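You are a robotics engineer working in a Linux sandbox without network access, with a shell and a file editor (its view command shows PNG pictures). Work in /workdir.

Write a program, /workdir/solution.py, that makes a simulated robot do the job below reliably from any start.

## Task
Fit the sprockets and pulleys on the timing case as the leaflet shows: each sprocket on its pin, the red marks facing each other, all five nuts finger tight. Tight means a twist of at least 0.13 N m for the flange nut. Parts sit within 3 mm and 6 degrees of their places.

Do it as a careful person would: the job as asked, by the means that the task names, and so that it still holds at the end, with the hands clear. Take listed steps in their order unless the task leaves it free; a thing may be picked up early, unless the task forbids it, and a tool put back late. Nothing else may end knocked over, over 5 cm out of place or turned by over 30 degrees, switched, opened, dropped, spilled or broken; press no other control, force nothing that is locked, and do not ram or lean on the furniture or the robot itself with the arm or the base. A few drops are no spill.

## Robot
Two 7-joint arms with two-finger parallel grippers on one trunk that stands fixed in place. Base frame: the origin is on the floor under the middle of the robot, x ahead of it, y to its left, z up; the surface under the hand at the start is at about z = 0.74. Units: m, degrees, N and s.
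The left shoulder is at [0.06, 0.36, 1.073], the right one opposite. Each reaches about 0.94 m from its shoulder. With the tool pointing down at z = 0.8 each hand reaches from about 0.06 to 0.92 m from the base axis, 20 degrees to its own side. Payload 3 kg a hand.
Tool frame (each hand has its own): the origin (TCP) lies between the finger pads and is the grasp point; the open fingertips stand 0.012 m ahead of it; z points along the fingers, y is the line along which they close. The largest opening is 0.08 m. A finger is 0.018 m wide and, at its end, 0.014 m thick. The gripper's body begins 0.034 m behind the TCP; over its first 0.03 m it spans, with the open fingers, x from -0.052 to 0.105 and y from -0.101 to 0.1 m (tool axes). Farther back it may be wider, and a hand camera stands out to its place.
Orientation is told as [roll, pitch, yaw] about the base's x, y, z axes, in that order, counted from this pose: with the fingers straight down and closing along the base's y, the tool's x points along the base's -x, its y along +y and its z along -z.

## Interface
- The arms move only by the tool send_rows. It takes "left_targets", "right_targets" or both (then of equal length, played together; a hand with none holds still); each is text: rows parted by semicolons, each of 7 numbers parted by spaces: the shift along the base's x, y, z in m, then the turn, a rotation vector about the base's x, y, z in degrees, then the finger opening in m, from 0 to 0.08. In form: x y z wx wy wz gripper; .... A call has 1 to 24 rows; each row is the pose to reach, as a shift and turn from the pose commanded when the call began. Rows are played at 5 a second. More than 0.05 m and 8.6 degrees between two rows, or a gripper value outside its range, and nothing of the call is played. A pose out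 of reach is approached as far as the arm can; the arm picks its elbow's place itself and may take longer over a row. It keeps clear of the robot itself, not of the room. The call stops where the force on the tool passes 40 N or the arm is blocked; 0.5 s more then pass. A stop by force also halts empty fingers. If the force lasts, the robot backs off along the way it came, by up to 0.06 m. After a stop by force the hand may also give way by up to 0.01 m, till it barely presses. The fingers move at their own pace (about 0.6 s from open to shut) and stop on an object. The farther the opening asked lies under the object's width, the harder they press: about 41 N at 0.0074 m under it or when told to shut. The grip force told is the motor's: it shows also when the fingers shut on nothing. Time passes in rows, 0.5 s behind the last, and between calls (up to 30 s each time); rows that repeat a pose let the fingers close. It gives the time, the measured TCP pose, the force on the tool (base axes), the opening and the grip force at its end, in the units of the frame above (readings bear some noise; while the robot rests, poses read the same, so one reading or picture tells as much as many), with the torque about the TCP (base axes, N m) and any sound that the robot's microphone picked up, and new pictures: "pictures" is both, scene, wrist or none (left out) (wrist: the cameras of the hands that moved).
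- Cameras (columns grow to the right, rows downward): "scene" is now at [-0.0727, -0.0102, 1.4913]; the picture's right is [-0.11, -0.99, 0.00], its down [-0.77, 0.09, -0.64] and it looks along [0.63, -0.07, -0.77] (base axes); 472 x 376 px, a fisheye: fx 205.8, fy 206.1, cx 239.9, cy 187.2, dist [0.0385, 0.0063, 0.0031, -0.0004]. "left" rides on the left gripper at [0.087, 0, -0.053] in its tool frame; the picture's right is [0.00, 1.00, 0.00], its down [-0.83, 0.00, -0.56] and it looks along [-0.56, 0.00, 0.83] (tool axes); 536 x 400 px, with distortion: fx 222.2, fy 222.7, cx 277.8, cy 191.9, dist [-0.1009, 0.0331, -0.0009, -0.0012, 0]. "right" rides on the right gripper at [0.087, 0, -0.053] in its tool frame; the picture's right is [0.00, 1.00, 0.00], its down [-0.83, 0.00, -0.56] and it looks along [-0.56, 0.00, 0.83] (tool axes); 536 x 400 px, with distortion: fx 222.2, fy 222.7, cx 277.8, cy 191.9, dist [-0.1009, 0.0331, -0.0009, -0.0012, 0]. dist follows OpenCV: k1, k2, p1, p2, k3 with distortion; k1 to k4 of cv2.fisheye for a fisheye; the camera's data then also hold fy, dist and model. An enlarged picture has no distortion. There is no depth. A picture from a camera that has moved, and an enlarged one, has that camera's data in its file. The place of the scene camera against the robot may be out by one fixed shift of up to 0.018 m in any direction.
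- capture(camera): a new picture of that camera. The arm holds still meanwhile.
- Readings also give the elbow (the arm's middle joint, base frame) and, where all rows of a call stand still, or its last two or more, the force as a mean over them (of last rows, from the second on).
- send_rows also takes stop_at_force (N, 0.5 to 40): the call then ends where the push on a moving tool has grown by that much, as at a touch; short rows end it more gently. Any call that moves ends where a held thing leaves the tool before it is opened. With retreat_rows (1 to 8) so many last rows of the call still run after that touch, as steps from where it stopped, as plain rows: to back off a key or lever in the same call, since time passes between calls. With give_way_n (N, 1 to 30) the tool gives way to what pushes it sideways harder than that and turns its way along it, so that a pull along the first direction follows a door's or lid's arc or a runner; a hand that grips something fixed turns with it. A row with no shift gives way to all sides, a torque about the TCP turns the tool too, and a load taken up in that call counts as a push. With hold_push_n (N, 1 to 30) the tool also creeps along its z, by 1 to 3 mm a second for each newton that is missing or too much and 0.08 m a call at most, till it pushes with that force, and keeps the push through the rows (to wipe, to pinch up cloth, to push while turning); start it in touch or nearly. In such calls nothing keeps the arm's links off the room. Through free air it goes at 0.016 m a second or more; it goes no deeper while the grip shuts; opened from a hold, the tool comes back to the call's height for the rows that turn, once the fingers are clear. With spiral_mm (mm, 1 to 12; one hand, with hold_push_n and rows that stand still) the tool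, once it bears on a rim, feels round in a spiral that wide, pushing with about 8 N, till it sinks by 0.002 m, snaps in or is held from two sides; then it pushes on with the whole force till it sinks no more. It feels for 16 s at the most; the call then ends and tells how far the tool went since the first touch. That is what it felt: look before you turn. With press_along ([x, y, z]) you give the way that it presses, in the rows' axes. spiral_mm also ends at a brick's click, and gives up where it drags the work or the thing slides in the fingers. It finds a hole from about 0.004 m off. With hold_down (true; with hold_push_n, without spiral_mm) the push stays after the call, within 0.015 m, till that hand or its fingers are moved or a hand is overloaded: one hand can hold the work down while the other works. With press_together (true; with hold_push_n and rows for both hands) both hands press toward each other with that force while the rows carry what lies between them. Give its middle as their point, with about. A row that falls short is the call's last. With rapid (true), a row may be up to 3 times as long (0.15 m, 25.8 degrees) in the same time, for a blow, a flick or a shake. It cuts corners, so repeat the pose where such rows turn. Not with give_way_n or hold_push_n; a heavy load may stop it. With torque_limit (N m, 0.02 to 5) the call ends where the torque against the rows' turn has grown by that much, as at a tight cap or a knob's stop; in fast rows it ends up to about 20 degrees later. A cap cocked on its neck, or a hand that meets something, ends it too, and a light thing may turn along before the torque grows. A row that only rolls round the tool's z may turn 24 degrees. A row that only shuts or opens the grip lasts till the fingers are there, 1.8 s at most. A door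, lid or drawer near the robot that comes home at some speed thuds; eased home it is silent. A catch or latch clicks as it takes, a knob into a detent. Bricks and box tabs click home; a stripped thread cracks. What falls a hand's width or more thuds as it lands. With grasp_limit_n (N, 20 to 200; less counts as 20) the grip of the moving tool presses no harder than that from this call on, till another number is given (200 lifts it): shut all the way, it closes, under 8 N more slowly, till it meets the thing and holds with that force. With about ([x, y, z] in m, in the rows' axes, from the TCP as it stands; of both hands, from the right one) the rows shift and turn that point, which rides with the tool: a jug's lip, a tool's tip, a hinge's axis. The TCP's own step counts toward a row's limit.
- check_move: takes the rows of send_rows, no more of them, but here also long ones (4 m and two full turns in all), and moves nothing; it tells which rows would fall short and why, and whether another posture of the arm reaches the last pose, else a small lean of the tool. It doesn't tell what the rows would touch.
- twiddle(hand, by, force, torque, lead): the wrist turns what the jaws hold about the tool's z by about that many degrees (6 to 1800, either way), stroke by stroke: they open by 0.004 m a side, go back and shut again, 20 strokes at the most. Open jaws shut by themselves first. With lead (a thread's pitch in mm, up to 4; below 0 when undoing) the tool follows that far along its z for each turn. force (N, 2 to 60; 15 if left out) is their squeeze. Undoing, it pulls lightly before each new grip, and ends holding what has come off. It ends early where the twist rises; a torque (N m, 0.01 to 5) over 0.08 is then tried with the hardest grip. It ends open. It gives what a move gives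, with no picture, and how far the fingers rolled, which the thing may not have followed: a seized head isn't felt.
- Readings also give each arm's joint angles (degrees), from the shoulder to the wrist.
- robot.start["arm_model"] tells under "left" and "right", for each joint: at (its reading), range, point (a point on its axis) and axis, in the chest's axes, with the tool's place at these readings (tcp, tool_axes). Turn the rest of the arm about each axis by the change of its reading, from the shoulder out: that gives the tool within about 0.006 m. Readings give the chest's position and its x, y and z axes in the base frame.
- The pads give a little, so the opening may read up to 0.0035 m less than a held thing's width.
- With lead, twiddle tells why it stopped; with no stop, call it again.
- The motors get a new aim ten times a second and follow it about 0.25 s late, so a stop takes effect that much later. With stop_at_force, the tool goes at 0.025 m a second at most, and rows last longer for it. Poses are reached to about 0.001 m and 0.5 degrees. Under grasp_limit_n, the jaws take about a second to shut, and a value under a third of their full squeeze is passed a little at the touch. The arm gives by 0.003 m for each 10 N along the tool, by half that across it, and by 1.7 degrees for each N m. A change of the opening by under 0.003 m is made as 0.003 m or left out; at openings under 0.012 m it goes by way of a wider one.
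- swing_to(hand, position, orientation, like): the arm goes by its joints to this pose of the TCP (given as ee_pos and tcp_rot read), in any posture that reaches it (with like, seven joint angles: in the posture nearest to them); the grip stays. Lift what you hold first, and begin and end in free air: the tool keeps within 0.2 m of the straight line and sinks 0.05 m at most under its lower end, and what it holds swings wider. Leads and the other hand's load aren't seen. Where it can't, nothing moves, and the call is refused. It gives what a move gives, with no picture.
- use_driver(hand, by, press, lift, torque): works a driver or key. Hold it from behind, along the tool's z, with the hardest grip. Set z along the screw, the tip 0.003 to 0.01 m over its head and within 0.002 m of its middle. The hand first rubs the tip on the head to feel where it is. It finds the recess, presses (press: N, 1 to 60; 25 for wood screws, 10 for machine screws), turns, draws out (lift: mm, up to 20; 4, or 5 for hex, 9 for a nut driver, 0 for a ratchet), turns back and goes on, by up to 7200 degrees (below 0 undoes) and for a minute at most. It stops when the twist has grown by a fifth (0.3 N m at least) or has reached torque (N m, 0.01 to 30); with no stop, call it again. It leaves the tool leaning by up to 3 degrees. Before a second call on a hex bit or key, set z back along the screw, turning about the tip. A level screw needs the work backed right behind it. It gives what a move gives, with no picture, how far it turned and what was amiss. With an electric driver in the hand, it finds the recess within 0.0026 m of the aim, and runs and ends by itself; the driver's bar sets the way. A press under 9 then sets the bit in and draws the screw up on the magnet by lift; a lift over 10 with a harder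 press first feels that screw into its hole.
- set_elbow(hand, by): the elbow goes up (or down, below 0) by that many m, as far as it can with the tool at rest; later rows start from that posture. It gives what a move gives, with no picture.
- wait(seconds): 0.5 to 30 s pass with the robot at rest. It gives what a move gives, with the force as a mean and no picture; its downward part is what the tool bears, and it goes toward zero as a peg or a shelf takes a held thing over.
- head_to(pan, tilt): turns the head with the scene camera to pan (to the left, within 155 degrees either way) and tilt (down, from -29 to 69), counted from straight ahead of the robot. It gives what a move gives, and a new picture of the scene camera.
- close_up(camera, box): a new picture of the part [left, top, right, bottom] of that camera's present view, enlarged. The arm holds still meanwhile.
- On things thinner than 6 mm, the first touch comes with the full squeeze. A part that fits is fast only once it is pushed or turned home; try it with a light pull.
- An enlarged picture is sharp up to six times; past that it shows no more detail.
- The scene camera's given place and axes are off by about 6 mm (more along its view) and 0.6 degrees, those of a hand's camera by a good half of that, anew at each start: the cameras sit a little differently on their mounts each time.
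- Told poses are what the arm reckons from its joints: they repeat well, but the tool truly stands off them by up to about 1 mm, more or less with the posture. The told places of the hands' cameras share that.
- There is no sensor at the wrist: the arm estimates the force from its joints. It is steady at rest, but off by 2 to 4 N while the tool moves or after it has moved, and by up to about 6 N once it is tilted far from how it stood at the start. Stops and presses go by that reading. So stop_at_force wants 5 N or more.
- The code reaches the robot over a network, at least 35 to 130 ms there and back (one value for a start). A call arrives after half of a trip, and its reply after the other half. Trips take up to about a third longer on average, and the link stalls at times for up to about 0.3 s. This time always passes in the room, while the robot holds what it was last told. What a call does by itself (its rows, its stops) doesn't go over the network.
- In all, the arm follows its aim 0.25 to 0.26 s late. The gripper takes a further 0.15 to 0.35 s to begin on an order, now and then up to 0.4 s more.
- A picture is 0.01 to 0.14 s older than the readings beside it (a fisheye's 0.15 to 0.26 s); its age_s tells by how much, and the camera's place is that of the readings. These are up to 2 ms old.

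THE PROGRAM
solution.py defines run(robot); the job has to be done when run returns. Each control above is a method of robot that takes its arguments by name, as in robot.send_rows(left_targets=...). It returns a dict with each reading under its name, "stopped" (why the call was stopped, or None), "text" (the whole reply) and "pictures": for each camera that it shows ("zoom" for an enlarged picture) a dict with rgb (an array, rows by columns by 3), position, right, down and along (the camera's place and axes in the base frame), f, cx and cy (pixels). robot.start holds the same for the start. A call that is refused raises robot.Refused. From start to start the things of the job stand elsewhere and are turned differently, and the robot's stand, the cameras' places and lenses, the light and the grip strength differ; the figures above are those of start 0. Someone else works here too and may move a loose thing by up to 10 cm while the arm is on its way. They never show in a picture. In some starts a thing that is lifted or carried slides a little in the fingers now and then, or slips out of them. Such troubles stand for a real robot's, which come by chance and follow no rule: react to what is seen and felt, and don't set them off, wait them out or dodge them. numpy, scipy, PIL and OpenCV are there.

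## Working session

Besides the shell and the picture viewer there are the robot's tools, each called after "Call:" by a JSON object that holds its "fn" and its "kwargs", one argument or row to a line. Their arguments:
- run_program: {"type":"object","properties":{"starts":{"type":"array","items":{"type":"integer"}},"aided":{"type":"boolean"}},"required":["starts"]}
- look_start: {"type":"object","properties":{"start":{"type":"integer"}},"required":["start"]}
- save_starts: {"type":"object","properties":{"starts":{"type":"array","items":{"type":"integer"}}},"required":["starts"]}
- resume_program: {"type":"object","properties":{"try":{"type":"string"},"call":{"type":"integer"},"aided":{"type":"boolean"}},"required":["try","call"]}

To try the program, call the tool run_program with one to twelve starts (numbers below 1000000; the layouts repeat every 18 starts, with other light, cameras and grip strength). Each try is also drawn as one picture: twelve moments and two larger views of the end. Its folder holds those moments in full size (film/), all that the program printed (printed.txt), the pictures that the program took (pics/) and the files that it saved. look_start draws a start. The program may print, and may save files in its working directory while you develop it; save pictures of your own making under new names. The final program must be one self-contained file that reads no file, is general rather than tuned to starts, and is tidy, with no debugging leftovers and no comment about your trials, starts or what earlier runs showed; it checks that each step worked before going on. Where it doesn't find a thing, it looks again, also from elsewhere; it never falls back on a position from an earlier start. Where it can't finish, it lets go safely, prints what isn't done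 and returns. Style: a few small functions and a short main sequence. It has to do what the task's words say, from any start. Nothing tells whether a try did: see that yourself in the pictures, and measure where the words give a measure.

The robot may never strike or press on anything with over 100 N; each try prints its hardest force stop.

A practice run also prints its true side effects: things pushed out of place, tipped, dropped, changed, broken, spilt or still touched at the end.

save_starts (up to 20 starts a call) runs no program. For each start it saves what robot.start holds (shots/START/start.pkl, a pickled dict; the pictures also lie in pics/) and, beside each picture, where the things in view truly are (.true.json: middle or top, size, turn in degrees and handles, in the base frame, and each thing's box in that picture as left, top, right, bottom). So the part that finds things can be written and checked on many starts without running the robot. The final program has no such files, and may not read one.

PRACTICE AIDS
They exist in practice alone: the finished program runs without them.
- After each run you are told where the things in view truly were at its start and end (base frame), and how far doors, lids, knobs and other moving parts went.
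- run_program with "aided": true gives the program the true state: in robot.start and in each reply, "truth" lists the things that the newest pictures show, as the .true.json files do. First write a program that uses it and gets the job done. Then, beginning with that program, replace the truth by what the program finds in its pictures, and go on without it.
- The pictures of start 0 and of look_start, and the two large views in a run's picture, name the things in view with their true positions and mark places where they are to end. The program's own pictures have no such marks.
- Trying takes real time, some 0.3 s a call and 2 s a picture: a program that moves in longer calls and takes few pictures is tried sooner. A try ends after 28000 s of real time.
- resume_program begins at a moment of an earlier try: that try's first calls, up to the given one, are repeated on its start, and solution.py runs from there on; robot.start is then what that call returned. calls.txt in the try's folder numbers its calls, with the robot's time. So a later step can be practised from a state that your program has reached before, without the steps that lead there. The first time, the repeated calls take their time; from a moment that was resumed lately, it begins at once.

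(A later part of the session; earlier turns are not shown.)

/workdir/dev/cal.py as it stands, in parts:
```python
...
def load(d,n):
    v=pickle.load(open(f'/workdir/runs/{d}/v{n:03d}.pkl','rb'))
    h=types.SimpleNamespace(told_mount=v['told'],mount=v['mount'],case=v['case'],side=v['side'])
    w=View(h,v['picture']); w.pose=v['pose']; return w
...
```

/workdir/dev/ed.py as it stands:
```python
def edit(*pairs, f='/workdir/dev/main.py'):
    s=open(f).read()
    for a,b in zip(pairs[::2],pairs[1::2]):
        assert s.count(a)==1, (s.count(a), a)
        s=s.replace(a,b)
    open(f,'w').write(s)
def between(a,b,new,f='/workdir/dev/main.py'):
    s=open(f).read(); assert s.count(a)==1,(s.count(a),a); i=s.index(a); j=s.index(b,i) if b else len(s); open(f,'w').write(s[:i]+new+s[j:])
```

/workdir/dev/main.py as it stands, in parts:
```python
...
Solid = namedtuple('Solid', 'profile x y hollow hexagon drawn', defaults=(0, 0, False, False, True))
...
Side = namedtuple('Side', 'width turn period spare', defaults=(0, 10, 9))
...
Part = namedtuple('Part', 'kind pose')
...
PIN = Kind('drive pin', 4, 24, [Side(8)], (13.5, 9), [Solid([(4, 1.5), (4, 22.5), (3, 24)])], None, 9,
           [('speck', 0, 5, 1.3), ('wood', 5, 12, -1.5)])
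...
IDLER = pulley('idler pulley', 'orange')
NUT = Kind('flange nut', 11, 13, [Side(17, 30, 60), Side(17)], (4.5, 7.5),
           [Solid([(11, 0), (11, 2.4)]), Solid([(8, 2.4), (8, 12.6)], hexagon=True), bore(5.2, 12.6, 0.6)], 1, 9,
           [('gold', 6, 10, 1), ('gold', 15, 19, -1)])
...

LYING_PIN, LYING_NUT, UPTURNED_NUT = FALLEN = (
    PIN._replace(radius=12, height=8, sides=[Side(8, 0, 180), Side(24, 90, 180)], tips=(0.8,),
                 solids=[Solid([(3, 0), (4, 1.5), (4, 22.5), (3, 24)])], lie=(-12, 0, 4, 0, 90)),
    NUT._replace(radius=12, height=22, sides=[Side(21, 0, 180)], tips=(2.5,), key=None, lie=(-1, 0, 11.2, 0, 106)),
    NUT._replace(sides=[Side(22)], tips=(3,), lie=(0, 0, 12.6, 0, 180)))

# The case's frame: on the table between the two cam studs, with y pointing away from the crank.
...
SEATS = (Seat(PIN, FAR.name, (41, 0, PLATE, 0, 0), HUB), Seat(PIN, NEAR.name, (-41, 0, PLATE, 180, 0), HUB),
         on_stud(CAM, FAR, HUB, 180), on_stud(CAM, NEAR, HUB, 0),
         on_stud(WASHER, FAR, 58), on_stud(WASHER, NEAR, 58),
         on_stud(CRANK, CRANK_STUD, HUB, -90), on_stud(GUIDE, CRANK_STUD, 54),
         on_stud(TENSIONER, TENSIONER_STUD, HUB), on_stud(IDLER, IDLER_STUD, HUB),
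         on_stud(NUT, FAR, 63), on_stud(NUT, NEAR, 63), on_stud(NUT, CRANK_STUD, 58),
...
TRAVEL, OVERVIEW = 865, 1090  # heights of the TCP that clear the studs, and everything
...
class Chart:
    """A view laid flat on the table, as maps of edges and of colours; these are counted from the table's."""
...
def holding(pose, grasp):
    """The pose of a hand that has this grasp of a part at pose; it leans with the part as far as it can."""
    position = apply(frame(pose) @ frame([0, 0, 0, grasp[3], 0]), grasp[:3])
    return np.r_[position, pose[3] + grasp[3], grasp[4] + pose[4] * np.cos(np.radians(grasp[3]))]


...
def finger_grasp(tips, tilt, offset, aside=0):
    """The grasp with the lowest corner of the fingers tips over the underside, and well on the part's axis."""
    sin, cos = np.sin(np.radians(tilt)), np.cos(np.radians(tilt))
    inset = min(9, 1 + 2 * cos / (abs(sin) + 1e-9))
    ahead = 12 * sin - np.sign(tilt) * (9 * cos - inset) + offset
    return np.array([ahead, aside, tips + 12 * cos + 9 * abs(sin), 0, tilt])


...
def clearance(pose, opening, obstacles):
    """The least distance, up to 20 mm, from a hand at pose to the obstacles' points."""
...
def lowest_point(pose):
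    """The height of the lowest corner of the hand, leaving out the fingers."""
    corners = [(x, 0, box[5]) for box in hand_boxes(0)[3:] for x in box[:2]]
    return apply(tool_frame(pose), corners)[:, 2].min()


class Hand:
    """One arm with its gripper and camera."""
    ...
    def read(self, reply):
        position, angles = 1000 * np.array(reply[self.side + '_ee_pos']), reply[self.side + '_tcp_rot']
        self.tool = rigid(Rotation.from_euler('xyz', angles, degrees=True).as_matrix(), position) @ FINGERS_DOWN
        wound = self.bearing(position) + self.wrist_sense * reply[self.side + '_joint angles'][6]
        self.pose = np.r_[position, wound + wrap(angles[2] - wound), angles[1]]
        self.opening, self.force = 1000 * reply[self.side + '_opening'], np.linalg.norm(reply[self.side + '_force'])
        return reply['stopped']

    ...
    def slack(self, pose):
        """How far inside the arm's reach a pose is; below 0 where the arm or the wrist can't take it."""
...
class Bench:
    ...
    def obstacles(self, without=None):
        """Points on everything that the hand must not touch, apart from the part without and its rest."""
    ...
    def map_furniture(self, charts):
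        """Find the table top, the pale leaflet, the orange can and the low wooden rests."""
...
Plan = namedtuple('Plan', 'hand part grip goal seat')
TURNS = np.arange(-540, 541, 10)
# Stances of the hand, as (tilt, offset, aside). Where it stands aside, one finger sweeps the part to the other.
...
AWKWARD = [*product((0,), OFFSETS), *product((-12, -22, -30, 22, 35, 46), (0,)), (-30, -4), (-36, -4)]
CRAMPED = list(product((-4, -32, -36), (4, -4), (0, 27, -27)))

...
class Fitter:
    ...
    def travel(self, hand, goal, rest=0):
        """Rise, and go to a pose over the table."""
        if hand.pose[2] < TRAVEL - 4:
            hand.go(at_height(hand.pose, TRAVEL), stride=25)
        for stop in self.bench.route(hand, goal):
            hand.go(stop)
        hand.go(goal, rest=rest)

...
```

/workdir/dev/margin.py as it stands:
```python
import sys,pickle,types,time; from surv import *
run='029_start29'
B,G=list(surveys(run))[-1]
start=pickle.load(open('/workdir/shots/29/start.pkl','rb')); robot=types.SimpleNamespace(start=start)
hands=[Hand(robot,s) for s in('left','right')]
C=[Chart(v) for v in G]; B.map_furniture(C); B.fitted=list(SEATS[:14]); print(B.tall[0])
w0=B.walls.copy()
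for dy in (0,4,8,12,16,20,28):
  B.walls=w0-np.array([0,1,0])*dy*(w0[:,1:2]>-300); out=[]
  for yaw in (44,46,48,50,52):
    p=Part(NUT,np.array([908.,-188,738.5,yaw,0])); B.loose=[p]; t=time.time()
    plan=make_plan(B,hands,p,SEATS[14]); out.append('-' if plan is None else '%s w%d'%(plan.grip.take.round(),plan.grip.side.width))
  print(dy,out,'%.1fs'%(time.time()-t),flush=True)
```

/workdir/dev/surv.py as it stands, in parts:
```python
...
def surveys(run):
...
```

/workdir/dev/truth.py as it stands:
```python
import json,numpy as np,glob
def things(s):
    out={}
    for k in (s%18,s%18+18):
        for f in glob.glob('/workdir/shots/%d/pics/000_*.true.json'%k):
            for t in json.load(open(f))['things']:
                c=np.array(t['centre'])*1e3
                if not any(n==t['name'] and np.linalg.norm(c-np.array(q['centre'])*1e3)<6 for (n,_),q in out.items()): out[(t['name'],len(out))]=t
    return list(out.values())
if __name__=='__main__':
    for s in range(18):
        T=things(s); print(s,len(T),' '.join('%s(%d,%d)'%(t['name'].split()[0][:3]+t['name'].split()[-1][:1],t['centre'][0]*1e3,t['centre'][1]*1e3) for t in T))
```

```bash
cd /workdir/dev; cat > margin2.py <<'E'
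import sys,pickle,types,time; from surv import *
np.set_printoptions(precision=0,suppress=True,linewidth=250)
B,G=list(surveys('029_start29'))[-1]
start=pickle.load(open('/workdir/shots/29/start.pkl','rb')); robot=types.SimpleNamespace(start=start)
h=Hand(robot,'right')
C=[Chart(v) for v in G]; B.map_furniture(C); B.fitted=list(SEATS[:14])
p=Part(NUT,np.array([908.,-188,738.5,0,0])); B.loose=[p]; ob=B.obstacles(p)
yaws=range(30,125,5); print(' '*22,*['%7d'%y for y in yaws])
for aside in (0,27):
 for tips in (4.5,7.5):
  for tilt in (-4,-12,-22,-28,-32,-36,-40,-45):
    row=[]
    for yaw in yaws:
        at=holding(p.pose,finger_grasp(tips,tilt,-4,aside)+(0,0,0,yaw,0))
        row.append('%3d/%-3d'%(h.slack(at),min(clearance(at,26+2*a,ob) for a in {0,aside})))
    print('%3d %4.1f %4d low %5.1f'%(aside,tips,tilt,lowest_point(at)-B.case[2]),*row)
E
python3 margin2.py
```

```text
                            30      35      40      45      50      55      60      65      70      75      80      85      90      95     100     105     110     115     120
  0  4.5   -4 low  48.3 -51/0   -51/0   -52/0   -53/0   -54/0   -55/0   -56/0   -57/0   -58/0   -60/0   -61/0   -63/0   -64/0   -66/0   -67/0   -69/0   -71/0   -72/0   -74/0  
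  0  4.5  -12 low  43.8 -26/0   -28/0   -29/0   -31/0   -34/0   -36/0   -39/0   -42/0   -45/0   -49/0   -52/0   -56/0   -60/0   -64/0   -68/0   -72/0   -76/0   -80/0   -84/0  
  0  4.5  -22 low  25.9  -3/0    -5/0    -8/0   -11/0   -14/0   -18/0   -23/0   -28/0   -33/0   -39/4   -45/9   -51/14  -58/15  -64/13  -71/7   -78/1   -85/0   -92/0   -98/0  
  0  4.5  -28 low  14.8   7/0     5/0     2/0    -1/0    -5/0    -9/0   -15/0   -21/1   -27/9   -34/16  -41/20  -49/20  -57/20  -65/20  -74/19  -82/14  -91/7   -100/0   -108/0  
  0  4.5  -32 low   7.3  13/0    11/0     8/0     4/0     0/0    -4/0   -10/0   -16/4   -24/11  -31/13  -39/15  -48/19  -57/20  -67/20  -76/20  -86/15  -96/10  -105/2   -115/0  
  0  4.5  -36 low  -0.2  19/0    16/0    13/0    10/0     5/0     0/0    -6/0   -13/4   -21/2   -29/2   -38/4   -48/6   -58/11  -68/10  -79/7   -90/3   -100/2   -111/3   -122/0  
  0  4.5  -40 low  -7.6  23/0    21/0    18/0    14/0     9/0     3/0    -2/3   -10/0   -18/0   -27/0   -37/0   -48/0   -59/0   -70/0   -82/0   -94/0   -105/0   -117/0   -129/0  
  0  4.5  -45 low -16.9  27/0    25/0    22/0    18/0    14/0     8/0     0/0    -7/0   -16/0   -26/0   -37/0   -48/0   -60/0   -73/0   -86/0   -99/0   -112/0   -125/0   -138/0  
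  0  7.5   -4 low  51.3 -50/0   -51/0   -51/0   -52/0   -53/0   -54/0   -55/0   -57/0   -58/0   -59/0   -61/0   -62/0   -64/0   -65/0   -67/0   -69/0   -70/0   -72/0   -73/0  
  0  7.5  -12 low  46.8 -26/0   -27/0   -29/0   -31/0   -33/0   -36/0   -38/0   -42/0   -45/0   -48/0   -52/0   -56/0   -60/0   -64/0   -68/0   -72/0   -76/0   -80/0   -84/0  
  0  7.5  -22 low  28.9  -3/0    -5/0    -7/0   -10/0   -14/0   -18/0   -22/0   -27/0   -33/0   -38/3   -44/8   -51/14  -57/15  -64/12  -71/6   -78/0   -84/0   -91/0   -98/0  
  0  7.5  -28 low  17.8   8/0     5/0     3/0     0/0    -4/0    -9/0   -14/0   -20/0   -26/7   -33/16  -41/20  -48/20  -57/20  -65/20  -73/19  -82/14  -91/6   -99/0   -108/0  
  0  7.5  -32 low  10.3  14/0    12/0     9/0     5/0     1/0    -4/0    -9/0   -16/2   -23/11  -31/13  -39/15  -48/19  -57/20  -66/20  -76/20  -85/15  -95/9   -105/1   -114/0  
  0  7.5  -36 low   2.8  20/0    17/0    14/0    10/0     6/0     0/0    -5/0   -12/2   -20/0   -28/0   -38/2   -47/5   -57/10  -68/9   -78/5   -89/1   -100/0   -111/0   -121/0  
  0  7.5  -40 low  -4.6  24/0    22/0    19/0    15/0    10/0     4/0    -2/1    -9/0   -18/0   -27/0   -37/0   -47/0   -58/1   -70/0   -81/0   -93/0   -105/0   -117/0   -129/0  
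  0  7.5  -45 low -13.9  28/0    26/0    23/0    19/0    14/0     8/0     1/0    -6/0   -15/0   -25/0   -36/0   -48/0   -60/0   -72/0   -85/0   -98/0   -112/0   -125/0   -138/0  
 27  4.5   -4 low  48.3 -42/0   -41/0   -39/0   -38/0   -37/0   -36/0   -36/0   -36/0   -35/0   -36/0   -36/0   -37/0   -38/0   -39/0   -41/0   -42/0   -44/0   -46/0   -49/0  
 27  4.5  -12 low  43.8 -18/0   -17/0   -16/0   -16/0   -17/0   -17/0   -18/0   -20/0   -22/0   -24/0   -27/0   -30/0   -34/0   -37/0   -41/0   -46/0   -50/0   -55/0   -60/0  
 27  4.5  -22 low  25.9   4/0     5/0     4/0     3/0     2/0     0/0    -2/0    -6/0   -10/0   -14/0   -19/6   -25/12  -31/15  -38/15  -44/11  -52/9   -59/5   -66/2   -74/1  
 27  4.5  -28 low  14.8  16/0    16/0    15/0    14/0    12/0     9/0     5/0     1/0    -3/3    -9/12  -16/16  -23/19  -31/20  -39/20  -47/20  -56/20  -65/14  -75/9   -84/3  
 27  4.5  -32 low   7.3  22/0    22/0    21/0    20/0    17/0    14/0    10/0     5/0     0/7    -7/14  -14/20  -22/20  -31/20  -40/20  -50/20  -60/15  -70/7   -80/1   -91/3  
 27  4.5  -36 low  -0.2  27/0    27/0    27/0    25/0    22/0    19/0    14/0     9/2     2/9    -4/6   -13/7   -22/8   -31/11  -42/10  -52/7   -64/3   -75/0   -86/0   -98/0  
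 27  4.5  -40 low  -7.6  31/0    32/0    31/0    29/0    27/0    23/0    18/0    12/4     5/2    -3/0   -12/0   -22/0   -32/0   -44/0   -55/0   -68/0   -80/0   -93/0   -105/0  
 27  4.5  -45 low -16.9  35/0    36/0    35/0    34/0    31/0    27/0    21/0    15/5     7/0    -1/0   -11/0   -22/0   -34/0   -47/0   -60/0   -73/0   -87/0   -101/0   -115/0  
 27  7.5   -4 low  51.3 -42/0   -40/0   -39/0   -38/0   -37/0   -36/0   -35/0   -35/0   -35/0   -35/0   -36/0   -37/0   -38/0   -39/0   -40/0   -42/0   -44/0   -46/0   -48/0  
 27  7.5  -12 low  46.8 -17/0   -16/0   -16/0   -16/0   -16/0   -17/0   -18/0   -20/0   -22/0   -24/0   -27/0   -30/0   -33/0   -37/0   -41/0   -45/0   -50/0   -54/0   -59/0  
 27  7.5  -22 low  28.9   5/0     5/0     5/0     4/0     2/0     0/0    -2/0    -5/0    -9/0   -14/0   -19/5   -24/13  -31/16  -37/15  -44/11  -51/8   -58/4   -66/2   -74/0  
 27  7.5  -28 low  17.8  16/0    16/0    16/0    14/0    12/0     9/0     6/0     1/0    -3/3    -9/12  -15/15  -22/19  -30/20  -38/20  -47/20  -56/19  -65/14  -74/7   -83/2  
 27  7.5  -32 low  10.3  23/0    23/0    22/0    20/0    18/0    15/0    11/0     6/0     0/6    -6/15  -13/20  -21/20  -30/20  -39/20  -49/20  -59/15  -69/7   -80/1   -90/2  
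 27  7.5  -36 low   2.8  28/0    28/0    27/0    26/0    23/0    19/0    15/0     9/0     3/9    -4/5   -12/6   -21/7   -31/10  -41/9   -52/5   -63/1   -74/0   -86/0   -98/0  
 27  7.5  -40 low  -4.6  32/0    32/0    32/0    30/0    27/0    24/0    19/0    12/3     5/3    -2/0   -11/0   -21/0   -32/1   -43/0   -55/0   -67/0   -80/0   -92/0   -105/0  
 27  7.5  -45 low -13.9  36/0    37/0    36/0    35/0    32/0    28/0    22/0    16/4     8/0     0/0   -11/0   -22/0   -33/0   -46/0   -59/0   -73/0   -87/0   -100/0   -114/0  
```

```bash
cd /workdir/dev; python3 - <<'E'
from ed import *
edit("TURNS = np.arange(-540, 541, 10)","TURNS = np.arange(-540, 541, 2.5)",
"[Side(17, 30, 60), Side(17)]","[Side(17, 30, 60), Side(17, 0, 2.5)]",
"product((-4, -32, -36), (4, -4)","product((-4, -32, -35), (4, -4)")
E
sed -i 's/for dy in (0,4,8,12,16,20,28)/for dy in (0,4,8,12)/' margin.py; python3 margin.py
```

```text
[[ 989.  269.]
 [ 789.  273.]
 [ 782. -145.]
 [ 981. -148.]]
0 ['[ -7.  27.  22.  25. -35.] w17', '[ -7.  27.  22.  22. -35.] w17', '[ -7.  27.  22.  22. -35.] w17', '[ -7.  27.  22.  20. -35.] w17', '[ -7.  27.  22.  18. -35.] w17'] 9.5s
4 ['[ -7.  27.  22.  28. -35.] w17', '[ -7.  27.  22.  25. -35.] w17', '[ -7.  27.  22.  22. -35.] w17', '[ -7.  27.  22.  20. -35.] w17', '[ -7.  27.  22.  18. -35.] w17'] 9.3s
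8 ['[ -7.  27.  22.  28. -35.] w17', '[ -7.  27.  22.  25. -35.] w17', '[ -7.  27.  22.  22. -35.] w17', '[ -7.  27.  22.  20. -35.] w17', '[ -7.  27.  22.  18. -35.] w17'] 8.8s
12 ['[ -7.  27.  22.  28. -35.] w17', '-', '-', '-', '-'] 12.9s
```

```bash
cd /workdir/dev; ls -d ../runs/011_start* | sed 's/.*start//' | sort -n | tr '\n' ' '; nproc; (for s in $(ls -d ../runs/011_start* | sed 's/.*start//' | sort -n); do echo $s; done) | OMP_NUM_THREADS=1 xargs -P 4 -I{} sh -c 'python3 off1.py {} > /tmp/off_{}.txt 2>&1'; for s in $(ls -d ../runs/011_start* | sed 's/.*start//' | sort -n); do echo -n "$s: "; tail -1 /tmp/off_$s.txt | tr ' ' '\n' | grep '\*\|FAIL\|^[0-9.]*$' | tr '\n' ' '; echo; done
```

```text
0 1 2 3 4 5 6 7 8 9 10 11 2
0:     :r*w56,t-36>-36,20/0v3(470,0) 5.7 
1:     5.6 
2:     flang:r*w17,t-22>-22,67/50v3(410,-80) 16.3 
3:     drive:l*w8,t-22>-22,-56/-60v3(410,-220) 9.3 
4:     flang:r*w17,t-22>-22,57/50v3(410,20) 12.4 
5:     flang:r*w17,t-22>-22,39/60v3(410,-120) 18.3 
6:     drive:l*w0,t0>0,-87/-87v3(712,131) l*w24,t0>0,-87/50v3(410,0) r*w8,t-31>53,-40/60v3(430,-140) flang:r*w17,t0>0,0/40v3(410,0) 24.3 
7:     6.0 
8:     5.6 
9:     flang:r*w17,t-30>-30,27/0v2(430,-60) 10.5 
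10:     flang:l*w17,t0>0,-10/-40v3(410,0) 14.8 
11:     drive:l*w8,t-12>-12,-5/-60v3(410,-280) flang:r*w17,t-35>-35,64/90v2(410,-20) 15.8 
```

```bash
cd /workdir/dev; cat > unused.py <<'E'
import ast,re,collections
s=open('main.py').read(); t=ast.parse(s)
loads=collections.Counter([n.id for n in ast.walk(t) if isinstance(n,ast.Name) and isinstance(n.ctx,ast.Load)]+[n.attr for n in ast.walk(t) if isinstance(n,ast.Attribute) and isinstance(n.ctx,ast.Load)])
for n in ast.walk(t):
    if isinstance(n,(ast.FunctionDef,ast.ClassDef)) and not loads[n.name] and n.name not in('run','__init__'): print('unused def',n.name)
    if isinstance(n,ast.Attribute) and isinstance(n.ctx,ast.Store) and not loads[n.attr]: print('unused attr',n.attr)
    if isinstance(n,ast.alias) and not loads[n.asname or n.name]: print('unused import',n.name)
for n in t.body:
    if isinstance(n,ast.Assign):
        for x in ast.walk(n):
            if isinstance(x,ast.Name) and isinstance(x.ctx,ast.Store) and not loads[x.id]: print('unused global',x.id)
for f in ast.walk(t):
    if isinstance(f,ast.FunctionDef):
        L={n.id for n in ast.walk(f) if isinstance(n,ast.Name) and isinstance(n.ctx,ast.Load)}
        S={n.id for n in ast.walk(f) if isinstance(n,ast.Name) and isinstance(n.ctx,ast.Store)}|{a.arg for a in f.args.args}
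        if S-L-{'_','self'}: print(f.name,S-L-{'_','self'})
E
python3 unused.py; awk 'length>120{print FILENAME":"FNR": "length}' main.py; grep -n "open(\|truth\|pickle" main.py; grep -n "tilt in ((420" -A1 main.py
```

```text
unused global UPTURNED_NUT
975:            for x, y, tilt in ((420, 145, 0), (690, 145, 0), (690, 445, 0), (420, 445, 0)):
976-                self.travel(hand, np.array([x + shift_x, side * y + shift_y, OVERVIEW, 0, tilt]), rest=1)
```

```bash
cd /workdir/dev; python3 - <<'E'
from ed import *
edit('''            for x, y, tilt in ((420, 145, 0), (690, 145, 0), (690, 445, 0), (420, 445, 0)):
                self.travel(hand, np.array([x + shift_x, side * y + shift_y, OVERVIEW, 0, tilt]), rest=1)''',
'''            for x, y in ((420, 145), (690, 145), (690, 445), (420, 445)):
                self.travel(hand, np.array([x + shift_x, side * y + shift_y, OVERVIEW, 0, 0]), rest=1)''',
'''LYING_PIN, LYING_NUT, UPTURNED_NUT = FALLEN = (
    PIN._replace(radius=12, height=8, sides=[Side(8, 0, 180), Side(24, 90, 180)], tips=(0.8,),
                 solids=[Solid([(3, 0), (4, 1.5), (4, 22.5), (3, 24)])], lie=(-12, 0, 4, 0, 90)),
    NUT._replace(radius=12, height=22, sides=[Side(21, 0, 180)], tips=(2.5,), key=None, lie=(-1, 0, 11.2, 0, 106)),
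    NUT._replace(sides=[Side(22)], tips=(3,), lie=(0, 0, 12.6, 0, 180)))
''','''LYING_PIN = PIN._replace(radius=12, height=8, sides=[Side(8, 0, 180), Side(24, 90, 180)], tips=(0.8,),
                         solids=[Solid([(3, 0), (4, 1.5), (4, 22.5), (3, 24)])], lie=(-12, 0, 4, 0, 90))
LYING_NUT = NUT._replace(radius=12, height=22, sides=[Side(21, 0, 180)], tips=(2.5,), key=None,
                         lie=(-1, 0, 11.2, 0, 106))
UPTURNED_NUT = NUT._replace(sides=[Side(22)], tips=(3,), lie=(0, 0, 12.6, 0, 180))
FALLEN = (LYING_PIN, LYING_NUT, UPTURNED_NUT)
''')
E
python3 unused.py; python3 -c "import main"; cp main.py ../solution.py; cp main.py main_v6.py
```

```text
(no output)
```

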